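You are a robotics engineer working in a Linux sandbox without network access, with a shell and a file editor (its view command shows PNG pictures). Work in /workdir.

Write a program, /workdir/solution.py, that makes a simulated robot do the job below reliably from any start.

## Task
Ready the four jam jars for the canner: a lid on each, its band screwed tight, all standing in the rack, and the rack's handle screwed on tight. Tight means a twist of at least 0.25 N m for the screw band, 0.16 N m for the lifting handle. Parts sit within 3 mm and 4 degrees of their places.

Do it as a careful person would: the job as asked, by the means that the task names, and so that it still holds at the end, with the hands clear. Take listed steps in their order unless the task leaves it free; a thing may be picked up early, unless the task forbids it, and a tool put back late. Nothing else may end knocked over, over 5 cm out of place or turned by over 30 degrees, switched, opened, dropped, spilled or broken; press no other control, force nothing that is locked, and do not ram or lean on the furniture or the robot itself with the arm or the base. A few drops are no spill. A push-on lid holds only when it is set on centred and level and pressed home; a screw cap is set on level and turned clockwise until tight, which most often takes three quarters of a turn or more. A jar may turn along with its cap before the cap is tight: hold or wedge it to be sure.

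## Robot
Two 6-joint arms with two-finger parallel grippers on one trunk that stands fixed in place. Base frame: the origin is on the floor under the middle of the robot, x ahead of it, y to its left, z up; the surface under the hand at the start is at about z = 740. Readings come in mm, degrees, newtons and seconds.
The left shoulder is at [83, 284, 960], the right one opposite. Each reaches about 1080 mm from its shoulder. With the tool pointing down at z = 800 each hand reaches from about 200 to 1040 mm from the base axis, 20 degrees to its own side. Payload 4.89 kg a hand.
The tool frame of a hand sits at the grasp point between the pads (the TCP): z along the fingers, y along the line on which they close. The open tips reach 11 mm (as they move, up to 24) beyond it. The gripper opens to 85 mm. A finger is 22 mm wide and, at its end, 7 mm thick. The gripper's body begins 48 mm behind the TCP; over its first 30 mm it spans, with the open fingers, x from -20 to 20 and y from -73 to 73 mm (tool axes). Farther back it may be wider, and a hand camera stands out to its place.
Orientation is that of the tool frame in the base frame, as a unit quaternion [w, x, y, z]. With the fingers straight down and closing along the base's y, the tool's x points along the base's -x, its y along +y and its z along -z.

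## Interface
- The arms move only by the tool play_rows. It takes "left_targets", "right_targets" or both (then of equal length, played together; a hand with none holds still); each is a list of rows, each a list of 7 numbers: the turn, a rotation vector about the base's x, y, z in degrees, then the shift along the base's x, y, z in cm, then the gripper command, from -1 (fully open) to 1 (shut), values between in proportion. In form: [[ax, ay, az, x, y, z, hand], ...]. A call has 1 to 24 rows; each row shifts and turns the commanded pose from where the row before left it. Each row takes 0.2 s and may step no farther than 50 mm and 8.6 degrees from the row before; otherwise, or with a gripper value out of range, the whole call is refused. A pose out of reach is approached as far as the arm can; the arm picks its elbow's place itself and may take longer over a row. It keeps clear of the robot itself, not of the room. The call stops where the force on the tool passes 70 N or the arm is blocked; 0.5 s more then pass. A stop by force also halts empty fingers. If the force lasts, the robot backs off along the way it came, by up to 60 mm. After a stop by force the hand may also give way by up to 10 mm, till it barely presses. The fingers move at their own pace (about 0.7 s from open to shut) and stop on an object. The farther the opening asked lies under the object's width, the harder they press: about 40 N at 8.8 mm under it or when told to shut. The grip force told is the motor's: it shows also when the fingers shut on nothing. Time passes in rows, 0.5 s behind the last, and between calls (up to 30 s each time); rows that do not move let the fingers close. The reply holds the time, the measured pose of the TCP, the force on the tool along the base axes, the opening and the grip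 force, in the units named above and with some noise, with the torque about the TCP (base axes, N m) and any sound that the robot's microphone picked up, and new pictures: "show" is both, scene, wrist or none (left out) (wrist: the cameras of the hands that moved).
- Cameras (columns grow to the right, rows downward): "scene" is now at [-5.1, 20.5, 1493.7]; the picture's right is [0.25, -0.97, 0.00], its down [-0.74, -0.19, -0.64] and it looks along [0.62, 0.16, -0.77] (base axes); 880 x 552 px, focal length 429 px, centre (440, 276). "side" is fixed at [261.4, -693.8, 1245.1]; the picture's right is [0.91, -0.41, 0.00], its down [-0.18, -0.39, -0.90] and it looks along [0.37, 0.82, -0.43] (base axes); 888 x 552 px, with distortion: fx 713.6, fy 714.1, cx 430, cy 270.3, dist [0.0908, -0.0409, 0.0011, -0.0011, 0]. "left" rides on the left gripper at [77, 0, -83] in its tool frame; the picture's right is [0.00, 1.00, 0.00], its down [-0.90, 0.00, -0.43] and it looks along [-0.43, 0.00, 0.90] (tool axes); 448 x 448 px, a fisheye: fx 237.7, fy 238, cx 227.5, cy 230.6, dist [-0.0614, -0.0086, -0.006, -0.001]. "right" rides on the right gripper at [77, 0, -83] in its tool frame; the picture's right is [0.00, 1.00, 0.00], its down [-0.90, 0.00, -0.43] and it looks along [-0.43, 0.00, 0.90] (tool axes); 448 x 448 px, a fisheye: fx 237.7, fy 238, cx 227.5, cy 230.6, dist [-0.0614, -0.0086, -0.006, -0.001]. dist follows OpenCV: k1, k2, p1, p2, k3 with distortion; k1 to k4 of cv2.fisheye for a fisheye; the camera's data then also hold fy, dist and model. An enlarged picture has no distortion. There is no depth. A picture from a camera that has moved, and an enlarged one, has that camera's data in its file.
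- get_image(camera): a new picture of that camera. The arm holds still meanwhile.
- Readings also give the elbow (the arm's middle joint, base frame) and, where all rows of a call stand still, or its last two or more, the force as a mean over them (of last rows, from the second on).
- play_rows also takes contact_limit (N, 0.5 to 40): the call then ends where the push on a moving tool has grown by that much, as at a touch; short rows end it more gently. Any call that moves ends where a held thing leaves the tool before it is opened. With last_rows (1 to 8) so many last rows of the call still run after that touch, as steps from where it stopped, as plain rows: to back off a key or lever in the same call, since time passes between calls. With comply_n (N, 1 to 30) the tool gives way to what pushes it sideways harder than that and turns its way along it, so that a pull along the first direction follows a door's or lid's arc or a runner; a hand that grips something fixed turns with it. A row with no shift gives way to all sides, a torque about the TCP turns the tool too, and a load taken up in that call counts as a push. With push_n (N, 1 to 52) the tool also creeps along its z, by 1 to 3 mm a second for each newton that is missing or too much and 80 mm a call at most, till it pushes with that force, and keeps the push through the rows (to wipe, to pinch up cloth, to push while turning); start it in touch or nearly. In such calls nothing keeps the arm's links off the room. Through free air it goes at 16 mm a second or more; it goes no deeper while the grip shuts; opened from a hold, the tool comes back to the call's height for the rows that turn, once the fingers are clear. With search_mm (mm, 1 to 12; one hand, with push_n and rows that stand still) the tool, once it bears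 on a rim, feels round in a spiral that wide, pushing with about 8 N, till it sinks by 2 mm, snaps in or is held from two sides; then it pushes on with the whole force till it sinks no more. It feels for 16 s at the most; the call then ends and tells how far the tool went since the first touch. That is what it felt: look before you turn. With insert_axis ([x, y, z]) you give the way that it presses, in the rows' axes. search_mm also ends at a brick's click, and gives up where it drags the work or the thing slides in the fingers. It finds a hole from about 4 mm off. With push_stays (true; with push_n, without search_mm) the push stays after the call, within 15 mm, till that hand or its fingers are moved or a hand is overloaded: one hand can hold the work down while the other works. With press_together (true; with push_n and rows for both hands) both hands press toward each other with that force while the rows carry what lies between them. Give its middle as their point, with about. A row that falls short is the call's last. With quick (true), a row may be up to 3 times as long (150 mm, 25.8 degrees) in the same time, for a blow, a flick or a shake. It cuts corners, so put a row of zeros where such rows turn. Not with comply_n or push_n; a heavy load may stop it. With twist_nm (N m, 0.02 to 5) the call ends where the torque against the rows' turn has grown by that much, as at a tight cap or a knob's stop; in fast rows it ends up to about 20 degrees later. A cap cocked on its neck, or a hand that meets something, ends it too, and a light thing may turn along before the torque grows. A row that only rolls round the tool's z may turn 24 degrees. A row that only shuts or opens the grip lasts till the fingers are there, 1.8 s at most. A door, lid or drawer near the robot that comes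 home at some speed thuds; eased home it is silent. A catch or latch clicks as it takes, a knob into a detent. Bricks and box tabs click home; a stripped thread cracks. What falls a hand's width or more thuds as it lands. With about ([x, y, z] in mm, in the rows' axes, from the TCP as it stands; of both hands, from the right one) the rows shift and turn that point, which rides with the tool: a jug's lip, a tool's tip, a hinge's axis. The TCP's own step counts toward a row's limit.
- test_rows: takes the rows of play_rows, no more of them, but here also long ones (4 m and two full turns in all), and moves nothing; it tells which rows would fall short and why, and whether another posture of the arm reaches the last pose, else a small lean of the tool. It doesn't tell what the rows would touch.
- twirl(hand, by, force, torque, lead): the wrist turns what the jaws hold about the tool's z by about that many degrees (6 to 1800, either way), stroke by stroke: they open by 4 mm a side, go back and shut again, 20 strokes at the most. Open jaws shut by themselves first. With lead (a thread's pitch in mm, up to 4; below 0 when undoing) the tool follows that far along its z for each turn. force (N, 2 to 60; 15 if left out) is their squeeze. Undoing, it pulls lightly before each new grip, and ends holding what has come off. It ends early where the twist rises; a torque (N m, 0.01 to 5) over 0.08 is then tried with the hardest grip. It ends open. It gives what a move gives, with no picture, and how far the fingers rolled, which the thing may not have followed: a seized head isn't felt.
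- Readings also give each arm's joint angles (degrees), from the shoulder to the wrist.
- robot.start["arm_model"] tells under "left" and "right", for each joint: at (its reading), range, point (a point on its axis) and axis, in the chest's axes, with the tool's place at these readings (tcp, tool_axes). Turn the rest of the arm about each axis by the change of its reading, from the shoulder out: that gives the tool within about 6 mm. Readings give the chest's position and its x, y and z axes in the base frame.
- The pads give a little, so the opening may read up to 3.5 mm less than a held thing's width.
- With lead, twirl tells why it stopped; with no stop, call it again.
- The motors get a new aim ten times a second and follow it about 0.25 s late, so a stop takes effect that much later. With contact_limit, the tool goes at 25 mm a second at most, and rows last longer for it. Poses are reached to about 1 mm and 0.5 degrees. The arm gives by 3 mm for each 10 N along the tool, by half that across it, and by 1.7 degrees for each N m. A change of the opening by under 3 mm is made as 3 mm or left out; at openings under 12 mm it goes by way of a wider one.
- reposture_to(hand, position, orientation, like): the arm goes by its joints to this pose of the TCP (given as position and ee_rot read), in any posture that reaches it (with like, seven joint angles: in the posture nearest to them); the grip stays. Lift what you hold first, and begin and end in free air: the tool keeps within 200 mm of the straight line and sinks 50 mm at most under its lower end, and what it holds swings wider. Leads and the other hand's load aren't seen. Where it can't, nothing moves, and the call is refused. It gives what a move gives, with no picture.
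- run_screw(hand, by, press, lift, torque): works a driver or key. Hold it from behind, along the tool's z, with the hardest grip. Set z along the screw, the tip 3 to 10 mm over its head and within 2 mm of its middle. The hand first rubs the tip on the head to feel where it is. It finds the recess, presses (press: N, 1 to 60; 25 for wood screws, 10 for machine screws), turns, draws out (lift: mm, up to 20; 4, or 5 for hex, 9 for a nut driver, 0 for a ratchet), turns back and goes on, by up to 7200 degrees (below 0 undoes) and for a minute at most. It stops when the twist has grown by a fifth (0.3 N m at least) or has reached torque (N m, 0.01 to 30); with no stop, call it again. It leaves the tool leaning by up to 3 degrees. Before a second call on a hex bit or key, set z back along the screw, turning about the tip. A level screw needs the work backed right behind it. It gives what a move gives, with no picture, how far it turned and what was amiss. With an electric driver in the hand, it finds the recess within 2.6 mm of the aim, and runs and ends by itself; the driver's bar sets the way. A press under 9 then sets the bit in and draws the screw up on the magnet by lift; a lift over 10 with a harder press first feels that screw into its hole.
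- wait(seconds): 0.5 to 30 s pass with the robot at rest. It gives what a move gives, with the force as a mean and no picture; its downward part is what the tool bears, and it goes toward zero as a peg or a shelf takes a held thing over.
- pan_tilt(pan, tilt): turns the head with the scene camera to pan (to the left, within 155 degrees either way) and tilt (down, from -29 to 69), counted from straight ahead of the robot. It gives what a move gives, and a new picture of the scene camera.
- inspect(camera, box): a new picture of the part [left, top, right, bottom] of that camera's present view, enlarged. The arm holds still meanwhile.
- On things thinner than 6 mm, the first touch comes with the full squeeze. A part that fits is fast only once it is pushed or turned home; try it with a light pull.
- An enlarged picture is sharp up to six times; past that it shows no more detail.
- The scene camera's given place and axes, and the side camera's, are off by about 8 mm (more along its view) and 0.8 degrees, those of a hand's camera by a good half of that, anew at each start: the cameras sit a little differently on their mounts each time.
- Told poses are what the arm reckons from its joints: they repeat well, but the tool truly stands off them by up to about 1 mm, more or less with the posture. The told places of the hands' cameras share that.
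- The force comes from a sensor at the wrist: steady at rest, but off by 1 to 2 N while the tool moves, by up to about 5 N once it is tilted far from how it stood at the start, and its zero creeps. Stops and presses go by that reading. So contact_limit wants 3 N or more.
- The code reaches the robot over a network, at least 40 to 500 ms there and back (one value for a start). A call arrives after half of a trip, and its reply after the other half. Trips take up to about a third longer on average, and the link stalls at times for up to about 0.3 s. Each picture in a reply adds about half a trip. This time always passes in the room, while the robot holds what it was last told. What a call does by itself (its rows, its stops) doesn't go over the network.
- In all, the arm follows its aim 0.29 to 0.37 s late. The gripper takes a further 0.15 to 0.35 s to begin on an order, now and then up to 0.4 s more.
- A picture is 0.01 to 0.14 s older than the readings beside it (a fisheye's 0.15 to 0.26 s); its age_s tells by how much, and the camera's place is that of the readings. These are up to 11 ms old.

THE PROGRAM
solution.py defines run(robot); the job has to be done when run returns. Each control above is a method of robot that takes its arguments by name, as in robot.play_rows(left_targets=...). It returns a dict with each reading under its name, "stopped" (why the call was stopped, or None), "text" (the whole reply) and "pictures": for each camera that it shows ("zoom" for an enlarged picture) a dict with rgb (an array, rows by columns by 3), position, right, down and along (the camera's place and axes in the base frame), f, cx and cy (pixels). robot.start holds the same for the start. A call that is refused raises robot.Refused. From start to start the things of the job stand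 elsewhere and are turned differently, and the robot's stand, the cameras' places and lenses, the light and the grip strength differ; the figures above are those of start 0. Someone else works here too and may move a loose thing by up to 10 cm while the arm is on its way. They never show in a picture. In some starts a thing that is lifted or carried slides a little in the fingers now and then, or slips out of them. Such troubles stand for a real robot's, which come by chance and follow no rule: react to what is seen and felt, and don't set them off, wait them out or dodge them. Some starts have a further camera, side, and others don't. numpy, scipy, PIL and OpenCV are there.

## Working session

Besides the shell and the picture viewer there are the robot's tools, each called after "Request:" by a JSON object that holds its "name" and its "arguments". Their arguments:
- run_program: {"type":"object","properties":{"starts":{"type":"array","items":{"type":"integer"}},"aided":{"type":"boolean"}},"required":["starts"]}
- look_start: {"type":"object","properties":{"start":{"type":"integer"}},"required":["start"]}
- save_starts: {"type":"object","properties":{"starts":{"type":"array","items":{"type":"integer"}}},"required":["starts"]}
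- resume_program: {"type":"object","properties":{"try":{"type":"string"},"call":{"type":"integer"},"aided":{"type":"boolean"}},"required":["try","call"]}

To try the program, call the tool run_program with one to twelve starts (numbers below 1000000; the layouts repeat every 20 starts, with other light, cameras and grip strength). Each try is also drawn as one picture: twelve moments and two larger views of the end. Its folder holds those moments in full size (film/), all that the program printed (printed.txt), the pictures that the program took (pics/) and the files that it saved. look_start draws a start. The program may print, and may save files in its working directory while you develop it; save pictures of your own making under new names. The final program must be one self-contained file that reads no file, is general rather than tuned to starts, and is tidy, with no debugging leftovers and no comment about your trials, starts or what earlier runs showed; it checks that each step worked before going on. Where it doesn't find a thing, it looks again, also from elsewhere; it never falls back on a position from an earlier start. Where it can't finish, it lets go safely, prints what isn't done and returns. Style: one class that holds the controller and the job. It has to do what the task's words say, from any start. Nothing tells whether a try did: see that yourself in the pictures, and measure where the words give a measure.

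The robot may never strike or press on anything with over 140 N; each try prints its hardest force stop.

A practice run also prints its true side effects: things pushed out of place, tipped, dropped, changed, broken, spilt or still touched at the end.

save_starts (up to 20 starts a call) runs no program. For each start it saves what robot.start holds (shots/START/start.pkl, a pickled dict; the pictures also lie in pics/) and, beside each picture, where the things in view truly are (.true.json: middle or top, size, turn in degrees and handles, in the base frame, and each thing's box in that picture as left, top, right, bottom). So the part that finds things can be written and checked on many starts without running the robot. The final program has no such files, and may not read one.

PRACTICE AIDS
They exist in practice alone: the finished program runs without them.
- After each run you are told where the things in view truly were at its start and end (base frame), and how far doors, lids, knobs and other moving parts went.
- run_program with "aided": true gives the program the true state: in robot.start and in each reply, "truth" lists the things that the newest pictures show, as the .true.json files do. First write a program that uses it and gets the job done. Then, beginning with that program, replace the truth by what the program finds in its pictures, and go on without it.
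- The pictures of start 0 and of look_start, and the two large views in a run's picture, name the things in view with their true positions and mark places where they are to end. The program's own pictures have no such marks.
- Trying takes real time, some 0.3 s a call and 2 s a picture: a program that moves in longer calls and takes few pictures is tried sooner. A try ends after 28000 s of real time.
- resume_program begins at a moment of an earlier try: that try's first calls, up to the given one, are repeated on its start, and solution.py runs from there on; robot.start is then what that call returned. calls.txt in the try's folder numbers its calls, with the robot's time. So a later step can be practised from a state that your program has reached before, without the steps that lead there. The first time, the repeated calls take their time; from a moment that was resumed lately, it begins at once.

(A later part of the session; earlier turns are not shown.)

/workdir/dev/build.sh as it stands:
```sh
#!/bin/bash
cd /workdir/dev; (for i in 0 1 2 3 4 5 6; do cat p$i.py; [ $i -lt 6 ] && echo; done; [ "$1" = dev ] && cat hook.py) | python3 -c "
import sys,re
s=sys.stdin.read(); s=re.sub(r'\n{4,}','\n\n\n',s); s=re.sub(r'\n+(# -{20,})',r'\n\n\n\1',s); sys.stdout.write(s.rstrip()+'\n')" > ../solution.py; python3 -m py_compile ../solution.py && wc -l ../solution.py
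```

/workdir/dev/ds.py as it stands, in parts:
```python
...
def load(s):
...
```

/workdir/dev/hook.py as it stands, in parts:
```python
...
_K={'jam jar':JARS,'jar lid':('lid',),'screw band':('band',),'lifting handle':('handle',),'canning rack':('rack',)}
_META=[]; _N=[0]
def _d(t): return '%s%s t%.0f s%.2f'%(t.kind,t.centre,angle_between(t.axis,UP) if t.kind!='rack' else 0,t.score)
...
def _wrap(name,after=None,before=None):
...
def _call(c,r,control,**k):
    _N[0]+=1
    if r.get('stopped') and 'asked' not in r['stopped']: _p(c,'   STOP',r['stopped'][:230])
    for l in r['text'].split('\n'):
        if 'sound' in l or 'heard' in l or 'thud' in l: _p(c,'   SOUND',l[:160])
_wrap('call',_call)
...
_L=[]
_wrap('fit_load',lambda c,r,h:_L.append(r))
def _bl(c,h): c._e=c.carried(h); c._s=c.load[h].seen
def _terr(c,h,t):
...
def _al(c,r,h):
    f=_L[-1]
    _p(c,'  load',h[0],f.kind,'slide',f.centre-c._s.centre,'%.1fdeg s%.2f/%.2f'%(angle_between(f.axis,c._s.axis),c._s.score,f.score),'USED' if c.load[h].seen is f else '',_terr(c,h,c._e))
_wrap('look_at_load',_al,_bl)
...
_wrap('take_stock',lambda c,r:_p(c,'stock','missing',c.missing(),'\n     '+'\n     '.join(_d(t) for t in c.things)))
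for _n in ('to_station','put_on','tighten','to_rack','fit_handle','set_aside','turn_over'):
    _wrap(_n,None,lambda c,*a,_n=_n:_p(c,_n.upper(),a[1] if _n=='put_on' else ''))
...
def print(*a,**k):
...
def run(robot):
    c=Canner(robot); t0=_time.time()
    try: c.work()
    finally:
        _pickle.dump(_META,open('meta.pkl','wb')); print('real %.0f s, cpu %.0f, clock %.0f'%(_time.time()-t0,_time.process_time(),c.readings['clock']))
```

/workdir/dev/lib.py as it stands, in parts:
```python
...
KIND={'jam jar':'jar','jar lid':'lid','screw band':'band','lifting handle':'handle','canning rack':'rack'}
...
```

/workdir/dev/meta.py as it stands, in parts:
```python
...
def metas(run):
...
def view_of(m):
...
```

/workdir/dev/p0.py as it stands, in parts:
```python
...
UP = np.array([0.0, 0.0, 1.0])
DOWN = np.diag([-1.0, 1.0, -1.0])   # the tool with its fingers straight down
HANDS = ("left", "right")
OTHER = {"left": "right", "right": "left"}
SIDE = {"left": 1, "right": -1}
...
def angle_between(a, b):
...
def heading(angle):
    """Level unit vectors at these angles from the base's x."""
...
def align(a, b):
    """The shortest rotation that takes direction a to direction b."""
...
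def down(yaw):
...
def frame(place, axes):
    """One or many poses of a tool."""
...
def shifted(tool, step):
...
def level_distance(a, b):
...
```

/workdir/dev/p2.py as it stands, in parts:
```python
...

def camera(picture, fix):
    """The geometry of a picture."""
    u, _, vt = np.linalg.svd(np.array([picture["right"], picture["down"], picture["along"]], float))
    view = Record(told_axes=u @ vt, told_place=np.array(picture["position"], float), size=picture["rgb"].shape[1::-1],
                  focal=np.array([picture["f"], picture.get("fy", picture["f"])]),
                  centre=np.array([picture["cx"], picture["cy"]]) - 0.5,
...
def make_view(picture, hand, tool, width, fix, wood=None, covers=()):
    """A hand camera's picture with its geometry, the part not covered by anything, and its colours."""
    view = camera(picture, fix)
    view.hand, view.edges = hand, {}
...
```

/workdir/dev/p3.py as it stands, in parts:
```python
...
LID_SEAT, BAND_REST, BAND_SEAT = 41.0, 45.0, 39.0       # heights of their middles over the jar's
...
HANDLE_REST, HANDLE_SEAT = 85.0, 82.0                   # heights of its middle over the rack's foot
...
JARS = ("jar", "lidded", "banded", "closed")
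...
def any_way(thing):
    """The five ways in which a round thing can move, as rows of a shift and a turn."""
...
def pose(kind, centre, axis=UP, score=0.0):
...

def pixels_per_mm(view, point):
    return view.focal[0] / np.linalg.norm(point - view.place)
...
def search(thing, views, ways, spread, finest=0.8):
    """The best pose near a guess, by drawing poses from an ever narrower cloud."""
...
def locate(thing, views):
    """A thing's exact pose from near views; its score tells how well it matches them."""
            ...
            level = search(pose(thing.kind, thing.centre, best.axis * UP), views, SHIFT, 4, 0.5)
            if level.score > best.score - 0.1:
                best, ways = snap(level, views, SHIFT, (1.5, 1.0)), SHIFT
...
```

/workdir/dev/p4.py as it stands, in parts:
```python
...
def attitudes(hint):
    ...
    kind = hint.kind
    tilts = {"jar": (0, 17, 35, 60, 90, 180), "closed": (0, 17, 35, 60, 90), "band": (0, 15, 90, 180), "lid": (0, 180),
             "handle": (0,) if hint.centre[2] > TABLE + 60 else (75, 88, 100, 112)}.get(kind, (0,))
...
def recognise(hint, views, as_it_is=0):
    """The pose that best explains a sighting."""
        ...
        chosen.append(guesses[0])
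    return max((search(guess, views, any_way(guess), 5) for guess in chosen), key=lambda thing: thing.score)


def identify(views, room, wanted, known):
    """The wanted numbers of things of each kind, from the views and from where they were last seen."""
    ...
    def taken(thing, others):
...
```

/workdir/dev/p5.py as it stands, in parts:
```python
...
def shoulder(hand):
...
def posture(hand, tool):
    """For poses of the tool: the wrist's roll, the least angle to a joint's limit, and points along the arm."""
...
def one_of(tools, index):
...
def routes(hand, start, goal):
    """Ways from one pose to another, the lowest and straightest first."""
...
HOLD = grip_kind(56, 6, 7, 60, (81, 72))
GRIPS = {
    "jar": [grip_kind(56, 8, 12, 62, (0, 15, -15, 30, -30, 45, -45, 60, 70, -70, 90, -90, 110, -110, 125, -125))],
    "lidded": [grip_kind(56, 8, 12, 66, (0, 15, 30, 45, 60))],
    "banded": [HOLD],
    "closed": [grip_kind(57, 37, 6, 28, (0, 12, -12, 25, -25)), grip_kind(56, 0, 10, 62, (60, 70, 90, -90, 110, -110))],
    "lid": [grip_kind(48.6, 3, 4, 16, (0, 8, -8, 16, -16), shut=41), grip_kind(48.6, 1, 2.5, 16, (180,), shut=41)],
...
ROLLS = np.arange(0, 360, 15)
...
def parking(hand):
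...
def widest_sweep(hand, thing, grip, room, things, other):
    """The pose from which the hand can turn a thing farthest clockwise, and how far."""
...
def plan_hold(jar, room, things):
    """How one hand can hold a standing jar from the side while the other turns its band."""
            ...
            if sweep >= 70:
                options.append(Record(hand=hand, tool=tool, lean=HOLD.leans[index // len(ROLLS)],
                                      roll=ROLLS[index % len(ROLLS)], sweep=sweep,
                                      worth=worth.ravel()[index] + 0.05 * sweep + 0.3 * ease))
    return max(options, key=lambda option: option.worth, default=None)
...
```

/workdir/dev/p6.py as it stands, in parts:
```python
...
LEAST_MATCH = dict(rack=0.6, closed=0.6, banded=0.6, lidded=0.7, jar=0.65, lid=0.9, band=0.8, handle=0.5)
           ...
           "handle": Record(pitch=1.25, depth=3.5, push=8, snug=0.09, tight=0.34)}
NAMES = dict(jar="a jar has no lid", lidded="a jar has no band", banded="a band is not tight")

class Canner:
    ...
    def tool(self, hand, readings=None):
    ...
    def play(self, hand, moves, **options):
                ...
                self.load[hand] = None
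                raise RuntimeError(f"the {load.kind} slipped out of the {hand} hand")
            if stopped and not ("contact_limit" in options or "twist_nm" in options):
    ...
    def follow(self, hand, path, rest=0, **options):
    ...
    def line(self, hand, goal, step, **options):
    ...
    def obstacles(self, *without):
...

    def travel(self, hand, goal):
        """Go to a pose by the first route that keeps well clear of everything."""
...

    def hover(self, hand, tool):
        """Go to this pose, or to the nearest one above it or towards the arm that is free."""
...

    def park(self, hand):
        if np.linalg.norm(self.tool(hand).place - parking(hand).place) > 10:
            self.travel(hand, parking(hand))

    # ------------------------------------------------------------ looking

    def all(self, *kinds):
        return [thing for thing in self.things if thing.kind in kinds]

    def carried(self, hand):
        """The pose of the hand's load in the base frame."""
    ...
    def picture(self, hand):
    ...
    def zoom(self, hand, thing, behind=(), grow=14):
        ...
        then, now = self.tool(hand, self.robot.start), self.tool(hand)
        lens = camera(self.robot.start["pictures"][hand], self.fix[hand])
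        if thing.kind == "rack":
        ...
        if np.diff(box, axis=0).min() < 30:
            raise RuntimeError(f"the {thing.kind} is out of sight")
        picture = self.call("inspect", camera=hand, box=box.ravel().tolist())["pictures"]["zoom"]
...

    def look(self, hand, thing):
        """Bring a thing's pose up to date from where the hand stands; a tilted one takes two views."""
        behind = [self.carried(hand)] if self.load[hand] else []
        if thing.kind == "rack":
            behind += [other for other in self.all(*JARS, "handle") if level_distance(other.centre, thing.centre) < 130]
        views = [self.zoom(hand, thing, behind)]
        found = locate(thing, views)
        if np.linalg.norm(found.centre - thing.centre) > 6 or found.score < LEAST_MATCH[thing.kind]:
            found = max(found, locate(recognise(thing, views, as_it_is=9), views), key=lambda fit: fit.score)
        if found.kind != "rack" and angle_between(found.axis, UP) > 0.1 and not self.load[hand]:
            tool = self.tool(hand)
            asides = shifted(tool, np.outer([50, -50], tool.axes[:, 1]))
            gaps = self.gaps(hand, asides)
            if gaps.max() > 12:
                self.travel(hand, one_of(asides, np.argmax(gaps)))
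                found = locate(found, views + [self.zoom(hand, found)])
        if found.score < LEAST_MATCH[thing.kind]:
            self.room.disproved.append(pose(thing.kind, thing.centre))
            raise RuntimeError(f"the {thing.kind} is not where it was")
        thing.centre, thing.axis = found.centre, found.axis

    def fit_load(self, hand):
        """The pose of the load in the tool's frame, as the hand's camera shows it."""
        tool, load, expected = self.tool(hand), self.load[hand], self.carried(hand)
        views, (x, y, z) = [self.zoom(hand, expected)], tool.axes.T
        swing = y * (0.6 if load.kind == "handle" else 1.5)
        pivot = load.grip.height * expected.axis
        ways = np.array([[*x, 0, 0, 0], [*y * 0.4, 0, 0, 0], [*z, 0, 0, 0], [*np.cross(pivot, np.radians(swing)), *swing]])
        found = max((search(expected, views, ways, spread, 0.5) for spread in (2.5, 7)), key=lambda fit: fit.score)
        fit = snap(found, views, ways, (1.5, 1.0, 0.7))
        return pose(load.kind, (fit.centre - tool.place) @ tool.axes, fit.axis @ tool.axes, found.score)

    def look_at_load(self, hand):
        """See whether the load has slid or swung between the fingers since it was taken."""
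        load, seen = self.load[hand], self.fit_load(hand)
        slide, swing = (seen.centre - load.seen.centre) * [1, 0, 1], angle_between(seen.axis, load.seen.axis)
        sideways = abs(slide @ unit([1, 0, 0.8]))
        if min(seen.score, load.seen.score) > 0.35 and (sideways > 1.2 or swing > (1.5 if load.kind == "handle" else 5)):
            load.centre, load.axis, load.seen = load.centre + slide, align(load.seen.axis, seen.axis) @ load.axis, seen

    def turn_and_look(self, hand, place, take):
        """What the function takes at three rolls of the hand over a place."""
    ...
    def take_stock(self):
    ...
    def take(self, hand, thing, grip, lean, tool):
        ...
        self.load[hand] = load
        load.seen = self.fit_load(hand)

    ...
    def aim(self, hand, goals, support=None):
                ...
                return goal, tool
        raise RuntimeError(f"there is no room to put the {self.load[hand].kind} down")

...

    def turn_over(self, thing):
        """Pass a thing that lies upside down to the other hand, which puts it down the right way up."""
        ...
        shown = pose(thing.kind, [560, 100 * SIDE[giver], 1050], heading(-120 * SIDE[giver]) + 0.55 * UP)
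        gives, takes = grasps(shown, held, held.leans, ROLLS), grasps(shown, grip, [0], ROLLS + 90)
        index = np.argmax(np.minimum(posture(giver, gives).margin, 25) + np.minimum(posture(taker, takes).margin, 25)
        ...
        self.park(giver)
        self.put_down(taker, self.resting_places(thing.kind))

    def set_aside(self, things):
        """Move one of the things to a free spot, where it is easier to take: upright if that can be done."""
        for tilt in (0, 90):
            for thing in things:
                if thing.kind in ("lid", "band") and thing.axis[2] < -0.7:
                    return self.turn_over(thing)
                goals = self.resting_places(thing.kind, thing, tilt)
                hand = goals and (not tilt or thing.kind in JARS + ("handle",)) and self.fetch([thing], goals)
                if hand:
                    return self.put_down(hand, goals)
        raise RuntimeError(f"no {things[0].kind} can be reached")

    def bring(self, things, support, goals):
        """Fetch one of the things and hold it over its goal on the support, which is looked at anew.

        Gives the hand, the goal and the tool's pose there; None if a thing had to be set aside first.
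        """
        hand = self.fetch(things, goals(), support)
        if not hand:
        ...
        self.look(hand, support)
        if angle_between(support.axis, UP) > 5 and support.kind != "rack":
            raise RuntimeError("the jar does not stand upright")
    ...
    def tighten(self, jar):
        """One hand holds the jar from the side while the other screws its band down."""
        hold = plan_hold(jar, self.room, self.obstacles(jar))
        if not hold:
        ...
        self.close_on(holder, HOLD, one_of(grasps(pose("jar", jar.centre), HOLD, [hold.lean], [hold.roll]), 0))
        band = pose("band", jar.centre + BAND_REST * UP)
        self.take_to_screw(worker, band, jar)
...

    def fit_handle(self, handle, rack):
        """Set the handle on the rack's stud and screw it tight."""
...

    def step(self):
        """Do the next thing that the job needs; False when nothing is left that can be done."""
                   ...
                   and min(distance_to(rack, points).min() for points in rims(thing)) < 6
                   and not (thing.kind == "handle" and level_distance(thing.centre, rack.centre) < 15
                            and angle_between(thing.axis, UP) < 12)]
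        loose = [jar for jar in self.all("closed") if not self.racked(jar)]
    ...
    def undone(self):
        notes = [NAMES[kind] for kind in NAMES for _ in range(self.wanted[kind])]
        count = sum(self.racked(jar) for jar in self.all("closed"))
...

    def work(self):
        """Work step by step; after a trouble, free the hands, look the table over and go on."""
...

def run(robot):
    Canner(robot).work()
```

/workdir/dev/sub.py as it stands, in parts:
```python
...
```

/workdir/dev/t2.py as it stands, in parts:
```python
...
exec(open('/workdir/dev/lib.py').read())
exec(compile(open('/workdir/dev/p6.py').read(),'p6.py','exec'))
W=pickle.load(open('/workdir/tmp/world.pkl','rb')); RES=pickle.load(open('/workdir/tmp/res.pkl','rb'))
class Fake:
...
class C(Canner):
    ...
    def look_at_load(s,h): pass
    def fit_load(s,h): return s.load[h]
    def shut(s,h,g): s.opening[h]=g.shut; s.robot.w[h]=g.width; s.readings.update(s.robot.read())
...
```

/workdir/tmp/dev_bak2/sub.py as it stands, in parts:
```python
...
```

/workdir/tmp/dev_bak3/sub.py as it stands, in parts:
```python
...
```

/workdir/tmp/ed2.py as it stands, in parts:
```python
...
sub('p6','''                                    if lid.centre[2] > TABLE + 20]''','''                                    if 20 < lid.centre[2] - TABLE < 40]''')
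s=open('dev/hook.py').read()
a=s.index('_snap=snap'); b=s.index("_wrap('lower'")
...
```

View /workdir/tmp/a.png

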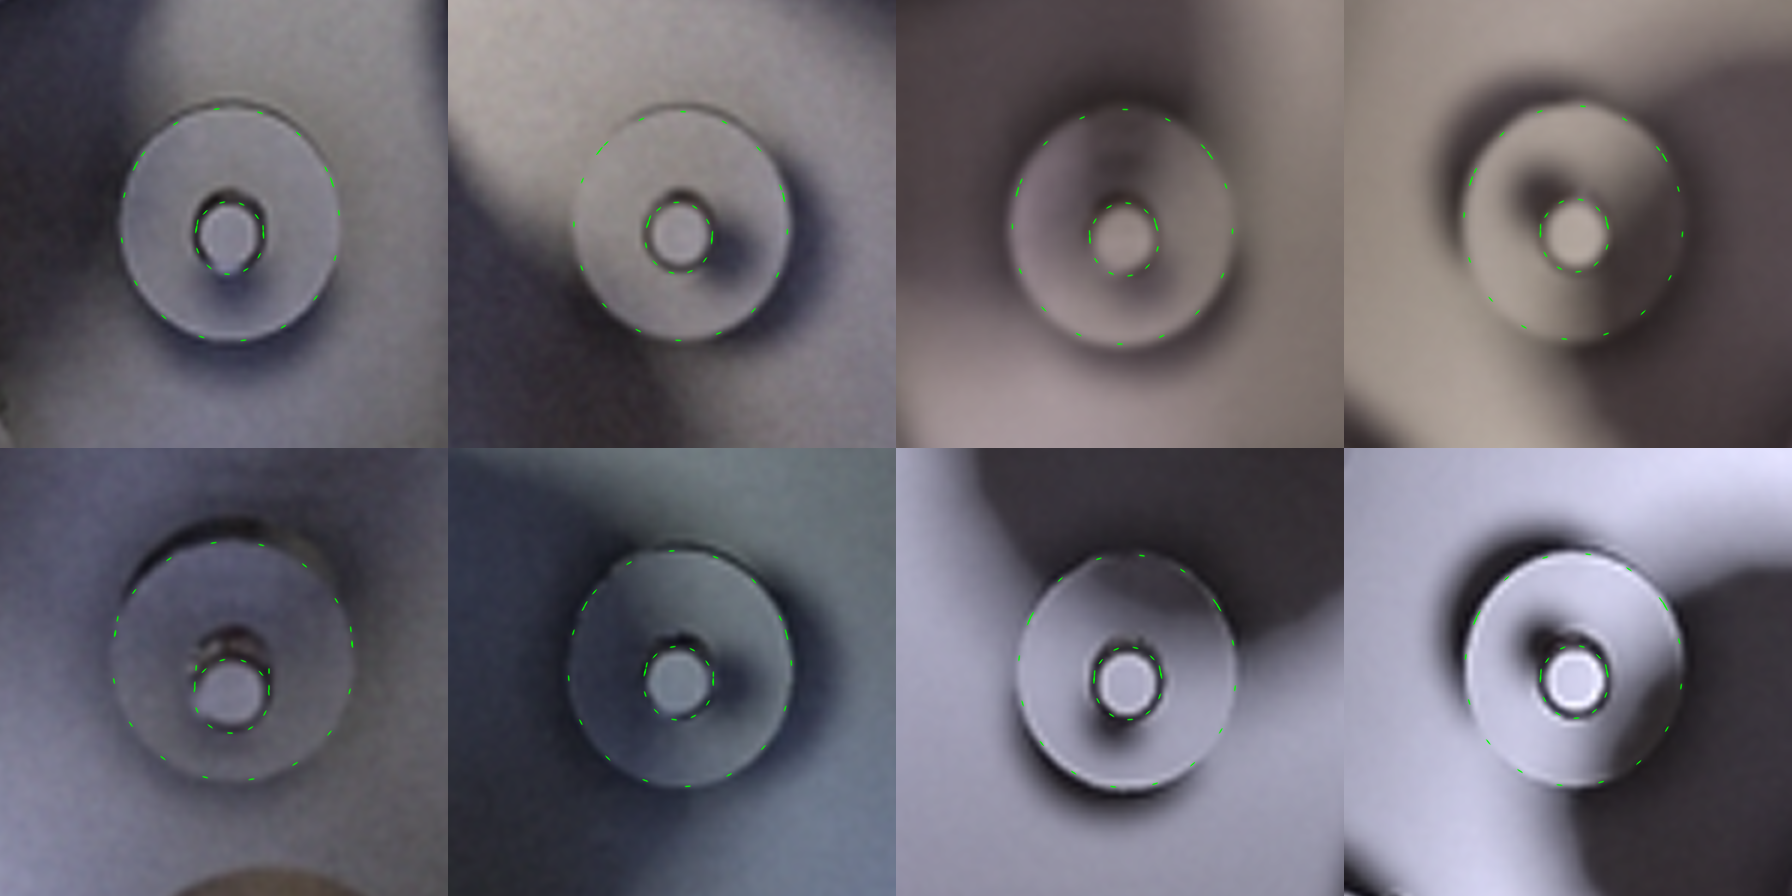

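```bash
cd /workdir && python3 - <<'E'
import sys; sys.path.insert(0,'dev')
from sub import sub
sub('p3','''
    "stud": Record(colour="grey", solids=[(12, -12, 0), (3.6, 0, 13)], circles=[(12, 0, 1, 1, 0), (3.6, 13, 1, 2, 0)]),''','')
import pickle,numpy as np,re
np.set_printoptions(precision=2,suppress=True,linewidth=200)
for run in ('200','201','203','205','207','211','217','218'):
    M=pickle.load(open(f'runs/018_start{run}/meta.pkl','rb')); L=open(f'runs/018_start{run}/log.txt').read()
    for h in ('left','right'):
        D=np.array([np.array(m['pic']['position'])-m['tool']['place']-m['tool']['axes']@[77,0,-83] for m in M if m['hand']==h])
        E=np.array([x.split() for x in re.findall(r'look %s .*ERR\[(.*?)\]'%h[0],L)],float); E=E[np.linalg.norm(E,axis=1)<5]
        print(run,h,'bias',np.median(D,0),'err',E.mean(0),E.std(0))
E
```

```text
200 left bias [-0.09  0.47 -0.03] err [-0.33 -0.24 -0.02] [0.69 0.46 0.18]
200 right bias [ 0.39 -1.24 -0.35] err [ 0.24 -1.74 -0.14] [0.47 0.45 0.39]
201 left bias [-0.13  0.43 -0.05] err [-0.09  0.26  0.01] [0.51 0.49 0.49]
201 right bias [ 0.16 -1.6  -0.29] err [ 0.38 -1.28  0.09] [0.39 0.37 0.42]
203 left bias [0.28 0.34 0.06] err [ 0.34  1.02 -0.05] [0.48 0.47 0.46]
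203 right bias [-0.85 -1.1  -0.31] err [-0.96 -0.74  0.06] [0.46 0.52 0.27]
205 left bias [-0.25  0.33  0.02] err [-0.35  0.31  0.54] [0.42 0.62 0.77]
205 right bias [ 0.96 -1.2  -0.33] err [ 0.46 -1.27  0.16] [0.46 0.6  0.42]
207 left bias [-0.28 -0.38 -0.01] err [-0.04 -0.4   0.15] [0.47 0.46 0.7 ]
207 right bias [ 1.11  1.25 -0.44] err [1.34 1.14 0.01] [0.47 0.55 0.26]
211 left bias [-0.31  0.25 -0.01] err [0.15 0.56 0.  ] [0.38 0.38 0.23]
211 right bias [ 1.21 -1.17 -0.35] err [ 0.75 -1.66 -0.  ] [0.94 0.62 0.5 ]
217 left bias [ 0.27  0.31 -0.08] err [0.21 0.45 0.13] [0.46 0.42 0.47]
217 right bias [-1.12 -0.9  -0.27] err [-1.05 -0.35  0.05] [0.46 0.32 0.38]
218 left bias [-0.08 -0.31 -0.05] err [-0.29 -0.24  0.05] [0.72 0.65 0.55]
218 right bias [ 0.58  0.95 -0.23] err [ 0.68  0.83 -0.07] [0.47 0.48 0.26]
```

```bash
cd /workdir && python3 - <<'E'
import sys; sys.path.insert(0,'dev')
from sub import sub
sub('p2','''def camera(picture, fix):
    """The geometry of a picture."""
    u, _, vt = np.linalg.svd(np.array([picture["right"], picture["down"], picture["along"]], float))
    view = Record(told_axes=u @ vt, told_place=np.array(picture["position"], float), size=picture["rgb"].shape[1::-1],
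''','''def camera(picture, tool, fix):
    """The geometry of a picture; its place is reckoned from the tool's, so that the two agree."""
    u, _, vt = np.linalg.svd(np.array([picture["right"], picture["down"], picture["along"]], float))
    view = Record(told_axes=u @ vt, told_place=tool.place + tool.axes @ CAMERA, size=picture["rgb"].shape[1::-1],
''')
sub('p2','view = camera(picture, fix)','view = camera(picture, tool, fix)')
sub('p6','camera(self.robot.start["pictures"][hand], self.fix[hand])','camera(self.robot.start["pictures"][hand], then, self.fix[hand])')
sub('p0','HANDS = ("left", "right")','CAMERA = np.array([77, 0, -83.0])   # where a hand\'s camera rides in its tool frame\nHANDS = ("left", "right")')
E
cat > dev/c21.py <<'E'
exec(open('/workdir/dev/meta.py').read().split("if __name__")[0])
import re
for run in sys.argv[1:]:
    L=open(glob.glob(f'/workdir/runs/{run}*')[0]+'/log.txt').read()
    skip={int(n) for n in re.findall(r'#(\d+)\s+(?:ref|load) ',L)}
    for m in metas(run):
        if m['n'] in skip or m['n']<58 or m['n']>700 or m['thing']['kind'] not in ('jar','band','lid'): continue
        v,th=view_of(m); a=locate(th,[v]); b=locate(recognise(pose(a.kind,a.centre,-a.axis),[v],as_it_is=6),[v])
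        T=[t for t in m['truth'] if KIND.get(t['name'])==th.kind]
        t=min(T,key=lambda t:np.linalg.norm(th.centre-t['centre']))
        print(run[-3:],m['n'],th.kind,'%.2f %.2f diff %.2f'%(a.score,b.score,a.score-b.score),'tilts %d %d true %s'%(angle_between(a.axis,UP),angle_between(b.axis,UP),t['tilt']),(a.centre-t['centre']).round(1),(b.centre-t['centre']).round(1),flush=True)
E
(python3 dev/c21.py 018_start200 018_start201 018_start205 018_start207 > tmp/c21a.txt &  python3 dev/c21.py 018_start211 018_start217 018_start218 018_start210 > tmp/c21b.txt; wait); cat tmp/c21?.txt | awk '$7<0.25' | cut -c1-130; cat tmp/c21?.txt | wc -l
```

```text
201 202 jar 1.38 1.17 diff 0.22 tilts 0 166 true 0 [-0.6  0.1 -0. ] [  1.3  -8.1 -12.9]
201 426 jar 1.41 1.18 diff 0.23 tilts 8 173 true 13 [-1.6  0.4 -1.8] [ -0.8  -0.3 -15. ]
205 425 jar 0.96 0.72 diff 0.24 tilts 90 80 true 90 [-0.4  0.5  3. ] [ 8.1  0.7 -1.4]
205 427 jar 0.87 0.66 diff 0.21 tilts 90 79 true 90 [-1.6 -0.7  3.6] [ 9.1  1.1 -2.9]
205 443 jar 0.85 0.63 diff 0.22 tilts 0 179 true 0 [ 0.1 -0.7 -0. ] [-0.3 -3.6 -8.1]
207 256 jar 1.23 1.01 diff 0.22 tilts 28 151 true 14 [5.3 0.6 2.2] [ 12.1  -1.9 -10.2]
211 102 band 1.49 1.28 diff 0.22 tilts 17 160 true 11 [ 0.6  0.7 -1. ] [-3.6  4.5 15.1]
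211 427 band 0.51 0.72 diff -0.21 tilts 0 145 true 180 [41.  71.1 66.1] [60.7 77.5 44.4]
211 429 band 0.56 0.64 diff -0.08 tilts 0 179 true 180 [44.  72.3 60.6] [55.5 76.6 47.1]
211 458 band 1.10 1.66 diff -0.56 tilts 0 179 true 180 [-1.6 -0.5  8.5] [ 0.4 -0.5 -0. ]
211 577 jar 0.87 1.07 diff -0.20 tilts 88 89 true 90 [ 6.5  0.1 -0.3] [ 1.2 -0.   0.9]
211 579 jar 0.85 1.05 diff -0.20 tilts 88 89 true 90 [ 5.3 -0.8  0.6] [-0.3 -0.2  1.5]
211 595 jar 0.77 0.96 diff -0.19 tilts 0 179 true 180 [-1.4  1.2  9. ] [-1.5  0.3 -0. ]
211 597 jar 1.08 1.25 diff -0.17 tilts 0 179 true 180 [-0.7 -0.3 16.5] [-1.5 -0.1 -0. ]
211 599 jar 1.01 1.09 diff -0.08 tilts 12 179 true 180 [-0.8  0.9 18.4] [-1.   0.4 -0. ]
211 601 jar 0.99 1.14 diff -0.16 tilts 14 179 true 180 [-0.  -1.6 20.8] [ 0.1 -1.8  4.5]
211 614 jar 0.98 1.10 diff -0.12 tilts 14 179 true 180 [-4.6  7.2  6.2] [-0.9 -0.5 -0. ]
211 616 jar 0.77 1.13 diff -0.36 tilts 0 179 true 180 [-0.9 -1.7  9. ] [ 0.  -2.6  4.1]
211 629 jar 1.28 1.31 diff -0.02 tilts 0 179 true 180 [ 0.2 -1.8 14.5] [ 0.4 -1.8 -0. ]
211 648 jar 1.19 1.21 diff -0.02 tilts 0 179 true 180 [ 0.1 -0.3 15.2] [-0.1 -0.7 -0. ]
211 670 jar 1.32 1.18 diff 0.14 tilts 0 179 true 180 [ 0.2 -0.3 13.5] [ 0.2 -0.6 -0. ]
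211 690 jar 1.33 1.19 diff 0.14 tilts 0 179 true 180 [ 0.5 -0.2 16.1] [ 0.3 -0.7 -0. ]
217 243 band 1.37 1.19 diff 0.18 tilts 13 144 true 14 [-0.3 -0.4  0.8] [ 0.7 -0.8 -0.4]
217 367 jar 1.42 1.20 diff 0.22 tilts 0 168 true 0 [ 0.2 -0.3 -0. ] [  1.7  -7.6 -12.8]
218 77 jar 1.15 0.91 diff 0.24 tilts 0 172 true 0 [ 0.4  0.6 -0. ] [ -1.1  -3.4 -10.3]
218 455 jar 1.21 1.04 diff 0.16 tilts 0 179 true 14 [-0.2 -6.6 -5. ] [  0.   -5.9 -15.8]
302
```

```bash
cd /workdir && python3 - <<'E'
import sys; sys.path.insert(0,'dev')
from sub import sub
sub('p3','if level.score > best.score - 0.1:','if level.score > best.score - 0.1 or thing.kind in JARS and abs(best.axis[2]) > 0.995:')
sub('p4','''    return max((search(guess, views, any_way(guess), 5) for guess in chosen), key=lambda thing: thing.score)''',
'''    fits = [search(guess, views, any_way(guess), 5) for guess in chosen]
    return max(fits, key=lambda fit: fit.score - 0.15 * (fit.axis[2] < -0.7))''')
sub('p4','"closed": (0, 17, 35, 60, 90),','"closed": (0, 17, 35, 60, 90, 180),')
sub('p4','''def identify(views''','''def flipped(thing, views):
    """The best pose of a thing with its top and its bottom exchanged."""
    return locate(recognise(pose(thing.kind, thing.centre, -thing.axis), views, as_it_is=6), views)


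def identify(views''')
sub('p3','''def pixels_per_mm(''','''def tilt_of(thing):
    return angle_between(thing.axis, UP) * (thing.kind != "rack")


def best_of(*fits):
    return max(fits, key=lambda fit: fit.score)


def pixels_per_mm(''')
s=open('dev/p6.py').read()
def between(a,b,new):
    global s
    i=s.index(a); j=s.index(b,i); s=s[:i]+new+s[j:]
between('    def travel(self','    def hover(self','''    def route(self, hand, goal):
        """The first way to a pose that keeps well clear of everything, or None."""
        best, best_slack = None, -12
        for path in routes(hand, self.tool(hand), goal):
            arm = posture(hand, path)
            if arm.margin.min() < -4 or np.abs(np.diff(arm.roll, prepend=arm.roll[0])).max() > 45:
                continue
            gaps = self.gaps(hand, path)
            run = np.cumsum(np.linalg.norm(np.diff(path.place, axis=0, prepend=path.place[:1]), axis=1))
            need = np.minimum(22, np.minimum(gaps[0] + 0.3 * np.maximum(run - 50, 0),
                                             gaps[-1] + 0.3 * np.maximum(run[-1] - run - 50, 0)))
            slack = (gaps - need).min() if gaps.min() > min(2, gaps[0] - 1, gaps[-1] - 1) else -99
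            if slack > best_slack:
                best, best_slack = path, slack
            if slack > -1.5:
                break
        return best

    def travel(self, hand, goal):
        path = self.route(hand, goal)
        if path is None:
            raise RuntimeError(f"the {hand} hand has no free way")
        if len(path.place) > 1:
            self.follow(hand, path, rest=2)
        if np.linalg.norm(self.tool(hand).place - goal.place) > 6:
            raise RuntimeError(f"the {hand} hand fell short")

''')
between('    def park(self','    # ------------------------------------------------------------ looking','''    def park(self, hand):
        """Move a hand out of the way; the other one goes first if it stands in the way."""
        if np.linalg.norm(self.tool(hand).place - parking(hand).place) > 10:
            if self.route(hand, parking(hand)) is None:
                self.travel(OTHER[hand], parking(OTHER[hand]))
            self.travel(hand, parking(hand))

''')
between('    def look(self','    def turn_and_look','''    def look(self, hand, thing):
        """Bring a thing's pose up to date from where the hand stands; one not known to be level takes two views."""
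        behind = [self.carried(hand)] if self.load[hand] else []
        if thing.kind == "rack":
            behind += [other for other in self.all(*JARS, "handle") if level_distance(other.centre, thing.centre) < 130]
        least = LEAST_MATCH[thing.kind] * (0.6 if thing.kind == "handle" and self.on_stud(thing) else 1)
        views = [self.zoom(hand, thing, behind)]
        found = locate(thing, views)
        if np.linalg.norm(found.centre - thing.centre) > 6 or found.score < least:
            found = best_of(found, locate(recognise(thing, views, as_it_is=9), views))
        if max(tilt_of(found), tilt_of(thing)) > 0.1 and not self.load[hand]:
            tool = self.tool(hand)
            asides = shifted(tool, np.outer([50, -50], tool.axes[:, 1]))
            gaps = self.gaps(hand, asides)
            if gaps.max() > 12:
                self.travel(hand, one_of(asides, np.argmax(gaps)))
                views.append(self.zoom(hand, found))
                found = best_of(locate(found, views), locate(thing, views))
        if thing.kind in ("jar", "lid", "band") and found.score < 1.3:
            other_way = flipped(found, views)
            found = other_way if other_way.score > found.score + 0.05 else found
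        if found.score < least:
            self.room.disproved.append(pose(thing.kind, thing.centre))
            raise RuntimeError(f"the {NAMES[thing.kind]} is not where it was")
        thing.centre, thing.axis = found.centre, found.axis

    def examine(self, thing):
        """Take a near look at a thing from above."""
        hand = min(HANDS, key=lambda hand: level_distance(thing.centre, shoulder(hand)))
        outward = np.degrees(np.arctan2(*(thing.centre - shoulder(hand))[1::-1]))
        self.park(OTHER[hand])
        self.opening[hand] = 85.0
        self.hover(hand, frame(thing.centre + 150 * UP - 30 * heading(outward), down(outward)))
        self.look(hand, thing)

    def fit_load(self, hand, view, guess, spread):
        """The pose of the load in the tool's frame, as the view shows it near a guess."""
        tool, load = self.tool(hand), self.load[hand]
        x, y, z = tool.axes.T
        guess = pose(load.kind, tool.place + tool.axes @ guess.centre, tool.axes @ guess.axis)
        swing = y * (0.6 if load.kind == "handle" else 1.5)
        pivot = load.grip.height * guess.axis
        ways = np.array([[*x, 0, 0, 0], [*y * 0.3, 0, 0, 0], [*z, 0, 0, 0], [*np.cross(pivot, np.radians(swing)), *swing]])
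        found = search(guess, [view], ways, spread, 0.5)
        fit = snap(found, [view], ways, (1.5, 1.0, 0.7)) if spread > 1 else found
        return pose(load.kind, (fit.centre - tool.place) @ tool.axes, fit.axis @ tool.axes, found.score)

    def look_at_load(self, hand):
        """See whether the load has slid or swung between the fingers since it was taken."""
        load, view = self.load[hand], self.zoom(hand, self.carried(hand))
        stayed = self.fit_load(hand, view, load.seen, 0.5)
        if stayed.score < 0.8 * load.seen.score:
            seen = best_of(*(self.fit_load(hand, view, load.seen, spread) for spread in (2, 4)))
            if seen.score > max(0.75 * load.seen.score, 1.25 * stayed.score):
                load.centre = load.centre + (seen.centre - load.seen.centre) * [1, 0, 1]
                load.axis, load.seen = align(load.seen.axis, seen.axis) @ load.axis, seen

''')
s=s.replace('load.seen = self.fit_load(hand)','load.seen = self.fit_load(hand, self.zoom(hand, self.carried(hand)), load, 1.2)')
between('    def set_aside(self','    def bring(self','''    def set_aside(self, things):
        """Move one of the things to a free spot, where it is easier to take: upright if that can be done."""
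        for examined in (False, True):
            for tilt in (0, 90):
                for thing in things:
                    if thing.kind in ("lid", "band") and tilt_of(thing) > 135:
                        hand = not tilt and self.fetch([thing], [thing])
                        if hand:
                            return self.turn_over(hand, thing.kind)
                    goals = self.resting_places(thing.kind, thing, tilt)
                    hand = goals and (not tilt or thing.kind in JARS + ("handle",)) and self.fetch([thing], goals)
                    if hand:
                        return self.put_down(hand, goals)
            if not examined:
                self.examine(things[0])
        raise RuntimeError(f"the {NAMES[things[0].kind]} cannot be reached")

''')
between('    def turn_over(self','        gives, takes','''    def turn_over(self, giver, kind):
        """Pass a load that is upside down to the other hand, which puts it down the right way up."""
        taker, held, grip = OTHER[giver], self.load[giver].grip, GRIPS[kind][0]
        shown = pose(kind, [560, 100 * SIDE[giver], 1050], heading(-120 * SIDE[giver]) + 0.55 * UP)
''')
s=s.replace('self.put_down(taker, self.resting_places(thing.kind))','self.put_down(taker, self.resting_places(kind))')
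between('        hold = plan_hold(jar, self.room, self.obstacles(jar))','        band = pose("band", jar.centre + BAND_REST','''        stood = jar.centre.copy()
        hold = plan_hold(pose("jar", stood), self.room, self.obstacles(jar))
        if not hold:
            return self.to_station([jar])
        holder, worker = hold.hand, OTHER[hold.hand]
        self.park(worker)
        self.opening[holder] = 85.0
        self.view_point(holder, HOLD, hold.tool)
        self.look(holder, jar)
        if np.linalg.norm(jar.centre - stood) > 6:
            return
        self.close_on(holder, HOLD, shifted(hold.tool, jar.centre - stood))
''')
between('    def fit_handle(self','    def step(self','''    def on_stud(self, handle):
        return tilt_of(handle) < 12 and any(level_distance(handle.centre, rack.centre) < 15 for rack in self.all("rack"))

    def find_stud(self, hand, handle, start):
        """Lower the handle onto the stud; where it lands on top, lift it and try a little aside."""
        above = 20
        for aside in np.vstack([0 * UP, 1.5 * heading(np.arange(0, 360, 60)), 3 * heading(np.arange(30, 390, 60))]):
            if self.lower(hand, pose("handle", handle.centre + aside), start, above, 3) < 4:
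                return
            self.line(hand, shifted(self.tool(hand), 4 * UP), 4)
            above = 13
        raise RuntimeError("the handle does not go onto the stud")

    def fit_handle(self, handle, rack):
        """Set the handle on the rack's stud and screw it tight."""
        grip = GRIPS["handle"][0]
        if tilt_of(handle) > 12:
            return self.set_aside([handle])
        if self.on_stud(handle):
            hand = min(HANDS, key=lambda hand: level_distance(rack.centre, shoulder(hand)))
            self.park(OTHER[hand])
            self.take_to_screw(hand, handle, rack)
        else:
            brought = self.bring([handle], rack, lambda: [pose("handle", rack.centre + HANDLE_REST * UP)])
            if not brought:
                return
            hand, handle, _ = brought
            start, sweep = widest_sweep(hand, handle, grip, self.room, self.obstacles(), self.tool(OTHER[hand]))
            if sweep < 40:
                raise RuntimeError("there is no room to turn the handle")
            self.find_stud(hand, handle, start)
            self.things.append(handle)
            self.screw(hand, handle, grip, start, sweep)
        self.opening[hand] = 85.0
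        self.hover(hand, shifted(self.tool(hand), 65 * UP))
        handle.centre[2] = rack.centre[2] + HANDLE_SEAT
        self.look(hand, handle)
        if not self.on_stud(handle) or abs(handle.centre[2] - rack.centre[2] - HANDLE_SEAT) > 5:
            raise RuntimeError("the handle is not on its seat")
        self.handle_tight = True

''')
s=s.replace('''                   and not (thing.kind == "handle" and level_distance(thing.centre, rack.centre) < 15
                            and angle_between(thing.axis, UP) < 12)]''','''                   and not (thing.kind == "handle" and self.on_stud(thing))]''')
s=s.replace('''NAMES = dict(jar="a jar has no lid", lidded="a jar has no band", banded="a band is not tight")''',
'''NAMES = dict(rack="rack", closed="closed jar", banded="jar with a loose band", lidded="jar with a lid", jar="jar",
             lid="lid", band="band", handle="handle")
FAULTS = dict(jar="a jar has no lid", lidded="a jar has no band", banded="a band is not tight")''')
s=s.replace('notes = [NAMES[kind] for kind in NAMES for _ in range(self.wanted[kind])]','notes = [fault for kind, fault in FAULTS.items() for _ in range(self.wanted[kind])]')
s=s.replace('f"the {load.kind} slipped out','f"the {NAMES[load.kind]} slipped out').replace('f"the {thing.kind} is out of sight"','f"the {NAMES[thing.kind]} is out of sight"').replace('put the {self.load[hand].kind} down','put the {NAMES[self.load[hand].kind]} down')
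s=s.replace('angle_between(support.axis, UP) > 5 and support.kind != "rack"','tilt_of(support) > 5')
import re
s=re.sub(r'angle_between\((goal|band|jar)\.axis, UP\)',r'tilt_of(\1)',s)
between('    def work(self','def run(robot)','''    def go_on(self):
        """Take step after step, as long as they bring the job forward."""
        idle, before = 0, self.undone()
        while self.step():
            idle, before = (idle + 1) * (self.undone() == before), self.undone()
            if idle > 7:
                raise RuntimeError("the work does not get on")

    def work(self):
        """Do the job; after a trouble, free the hands, look the table over and go on."""
        for attempt in range(12):
            try:
                if attempt:
                    self.clear_hands()
                self.take_stock()
                self.go_on()
                if not self.undone() or self.missing():
                    break
            except (RuntimeError, self.robot.Refused) as trouble:
                print("Trouble:", trouble)
                self.room.failed += self.aims
        try:
            self.clear_hands()
        except (RuntimeError, self.robot.Refused) as trouble:
            print("Trouble:", trouble)
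        print("Not done: " + "; ".join(self.undone()) if self.undone() else "The jars are ready for the canner.")


''')
open('dev/p6.py','w').write(s)
sub('p5','''                options.append(Record(hand=hand, tool=tool, lean=HOLD.leans[index // len(ROLLS)],
                                      roll=ROLLS[index % len(ROLLS)], sweep=sweep,
                                      worth=worth.ravel()[index] + 0.05 * sweep + 0.3 * ease))''','''                options.append(Record(hand=hand, tool=tool, worth=worth.ravel()[index] + 0.05 * sweep + 0.3 * ease))''')
h=open('dev/hook.py').read()
h=h.replace("_wrap('fit_load',lambda c,r,h:_L.append(r))","_wrap('fit_load',lambda c,r,*a:_L.append(r))")
h=h.replace("def _bl(c,h): c._e=","def _bl(c,h): _L.clear(); c._e=")
h=h.replace("    f=_L[-1]\n","    f=c.load[h].seen if c.load[h].seen is not c._s else _L[0]\n").replace("'USED' if c.load[h].seen is f else ''","'USED' if c.load[h].seen is f else '',['%.2f'%x.score for x in _L]")
h=h.replace("    _N[0]+=1\n","""    _N[0]+=1
    _CALLS.append((control,{a:(np.float32(b) if 'targets' in a else b) for a,b in k.items()},{a:b for a,b in r.items() if a not in ('pictures','text','truth')}))
    if c.readings['clock']>_LIMIT: raise TimeoutError('dev limit')
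""").replace("_META=[]; _N=[0]","_META=[]; _N=[0]; _CALLS=[]; _LIMIT=2100")
h=h.replace("'turn_over'):","'turn_over','examine'):")
h=h.replace("    try: c.work()\n    finally:\n        _pickle.dump(_META,open('meta.pkl','wb')); print('real %.0f s, cpu %.0f, clock %.0f'%(_time.time()-t0,_time.process_time(),c.readings['clock']))",
"""    try: c.work()
    except TimeoutError: print('Not done: dev limit')
    finally:
        import resource
        _pickle.dump(_META,open('meta.pkl','wb')); _pickle.dump(dict(calls=_CALLS,room=c.room),open('calls.pkl','wb'))
        print('real %.0f s, cpu %.0f, clock %.0f, MB %.0f'%(_time.time()-t0,_time.process_time(),c.readings['clock'],resource.getrusage(0).ru_maxrss/1e3))""")
open('dev/hook.py','w').write(h)
E
sed -i 's/    def fit_load(s,h): return s.load\[h\]/    def fit_load(s,h,*a): return s.load[h]\n    def zoom(s,*a): pass/' dev/t2.py
dev/build.sh dev; cat dev/m3.py | head -20; (python3 dev/c14.py 101 102 105 106 107 109 > tmp/a1.txt & python3 dev/c14.py 110 111 112 117 118 123 > tmp/a2.txt; wait); cat tmp/a1.txt tmp/a2.txt
```

```text
1768 ../solution.py
import resource
exec(open('/workdir/dev/lib.py').read())
rss('import'); log,T=load(102); rss('load'); V=survey_views(log,FIX[102]); rss('views %d'%len(V)); room=map_room(V); rss('room'); t0=time.time()
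F=identify(V,room,dict(rack=1, closed=0, banded=0, lidded=0, jar=4, lid=4, band=4, handle=1),[]); rss('identify %d %.0fs'%(len(F),time.time()-t0)); print([len(v.edges) for v in V])
j=[t for t in F if t.kind=='jar'][0]; t0=time.time(); rate('left',j,GRIPS['jar'][0],room,[t for t in F if t is not j]); rss('rate %.2f'%(time.time()-t0))
101 14 19s []
102 14 18s []
105 14 16s []
106 14 14s ['jar 1.49 [ 2.  3. -5.] 4/0', 'jar 1.38 [ 3.  1. -6.] 3/0', 'band 0.90 [ 0. -0.  1.] 9/0', 'handle 1.07 [ 2. -1. -5.] 0/0']
107 14 19s []
109 14 16s []
110 14 20s []
111 14 16s []
112 14 15s []
117 14 16s ['handle 0.99 [-0. -2. -5.] 0/0']
118 14 16s []
123 14 15s []
```

```bash
cd /workdir; python3 dev/m3.py; (python3 dev/t2.py 105 106 107 > tmp/a1.txt & FLIP=1 python3 dev/t2.py 110 112 > tmp/a2.txt; wait); cat tmp/a1.txt tmp/a2.txt | cut -c1-900
```

```text
import 92 MB peak 92 now
load 119 MB peak 119 now
views 14 242 MB peak 242 now
room 338 MB peak 266 now
identify 14 16s 338 MB peak 278 now
[0, 0, 0, 0, 0, 0, 0, 0, 0, 0, 0, 0, 0, 0]
rate 0.21 338 MB peak 278 now
START 105 14
| [l w56 tilt0] | [r w48 tilt0] | [r w57 tilt0] | [r w56 tilt80] [l w57 tilt0] sweep 295 | [r w57 tilt0] | [l w56 tilt0] | [r w48 tilt0] | [l w57 tilt0] | [r w56 tilt80] [l w57 tilt0] sweep 295 | [r w57 tilt0] | [l w56 tilt41] | [r w48 tilt0] | [l w57 tilt0] | [r w56 tilt80] [l w57 tilt0] sweep 295 | [r w57 tilt0] | [l w56 tilt19] | [r w48 tilt0] | [r w57 tilt0] | [r w56 tilt80] [l w57 tilt0] sweep 295 | [r w57 tilt0] | ASIDE handle [r w10 tilt22] | [r w32 tilt0] sweep 295 | 
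   [] station [392. -30. 740.] sim 551 cpu 54
START 106 14
| [l w56 tilt0] | [r w48 tilt0] | [l w57 tilt8] | [l w56 tilt80] [r w57 tilt0] sweep 295 | [l w57 tilt0] | [l w56 tilt0] | [l w48 tilt0] | [l w57 tilt0] | [r w56 tilt80] [l w57 tilt0] sweep 295 | [l w57 tilt0] | [l w56 tilt0] | [r w48 tilt0] | [l w57 tilt9] | [r w56 tilt80] [l w57 tilt0] sweep 295 | [l w57 tilt0] | [l w56 tilt0] | [l w48 tilt7] | [r w57 tilt19] | [r w56 tilt80] [l w57 tilt0] sweep 295 | [l w57 tilt0] | ASIDE handle [r w32 tilt0] | [l w32 tilt0] sweep 295 | 
   [] station [496.   6. 740.] sim 541 cpu 52
START 107 14
| ASIDE jar [l w56 tilt38] | ASIDE handle [l w10 tilt45] | [l w56 tilt0] | [r w48 tilt0] | [r w57 tilt0] | [r w56 tilt80] [l w57 tilt0] sweep 295 | [r w57 tilt0] | [l w56 tilt13] | [r w48 tilt0] | [l w57 tilt0] | [r w56 tilt80] [l w57 tilt0] sweep 295 | [r w57 tilt0] | [l w56 tilt0] | [r w48 tilt0] | [l w57 tilt0] | [r w56 tilt80] [l w57 tilt0] sweep 295 | [r w57 tilt0] | [l w56 tilt0] | [r w48 tilt0] | [r w57 tilt0] | [r w56 tilt80] [l w57 tilt0] sweep 295 | [l w57 tilt0] | [r w32 tilt0] sweep 295 | 
   [] station [456.  -2. 740.] sim 563 cpu 57
START 110 14
| ASIDE band [r w57 tilt0] [l w57 tilt61] | [l w56 tilt0] | [r w48 tilt0] | [r w57 tilt0] | [r w56 tilt71] [l w57 tilt0] sweep 110 | [r w57 tilt0] | [l w56 tilt0] | [r w48 tilt0] | [l w57 tilt10] | [r w56 tilt71] [l w57 tilt0] sweep 110 | [r w57 tilt0] | [l w56 tilt14] | [r w48 tilt0] | [l w57 tilt0] | [r w56 tilt71] [l w57 tilt0] sweep 110 | [r w57 tilt0] | [l w56 tilt28] | ASIDE lid [l w48 tilt0] [r w48 tilt61] | [l w48 tilt0] | [r w57 tilt10] | [r w56 tilt80] [l w57 tilt0] sweep 295 | [r w57 tilt0] | [r w32 tilt0] sweep 295 | 
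   [] station [300. -50. 740.] sim 612 cpu 53
START 112 14
| [l w56 tilt0] | [r w48 tilt0] | [r w57 tilt20] | [r w56 tilt80] [l w57 tilt0] sweep 295 | [r w57 tilt0] | [l w56 tilt0] | [r w48 tilt0] | [l w57 tilt0] | [l w56 tilt80] [r w57 tilt0] sweep 295 | [l w57 tilt0] | [l w56 tilt16] | [r w48 tilt0] | [r w57 tilt0] | [l w56 tilt80] [r w57 tilt0] sweep 295 | [l w57 tilt0] | ASIDE jar [l w56 tilt33] | [l w56 tilt20] | ASIDE lid [l w48 tilt0] [r w48 tilt61] | [r w48 tilt0] | ASIDE band [r w57 tilt0] [l w57 tilt61] | [r w57 tilt0] | [l w56 tilt80] [r w57 tilt0] sweep 295 | [l w57 tilt0] | [r w32 tilt0] sweep 295 | 
   [] station [308.  26. 740.] sim 632 cpu 57
```

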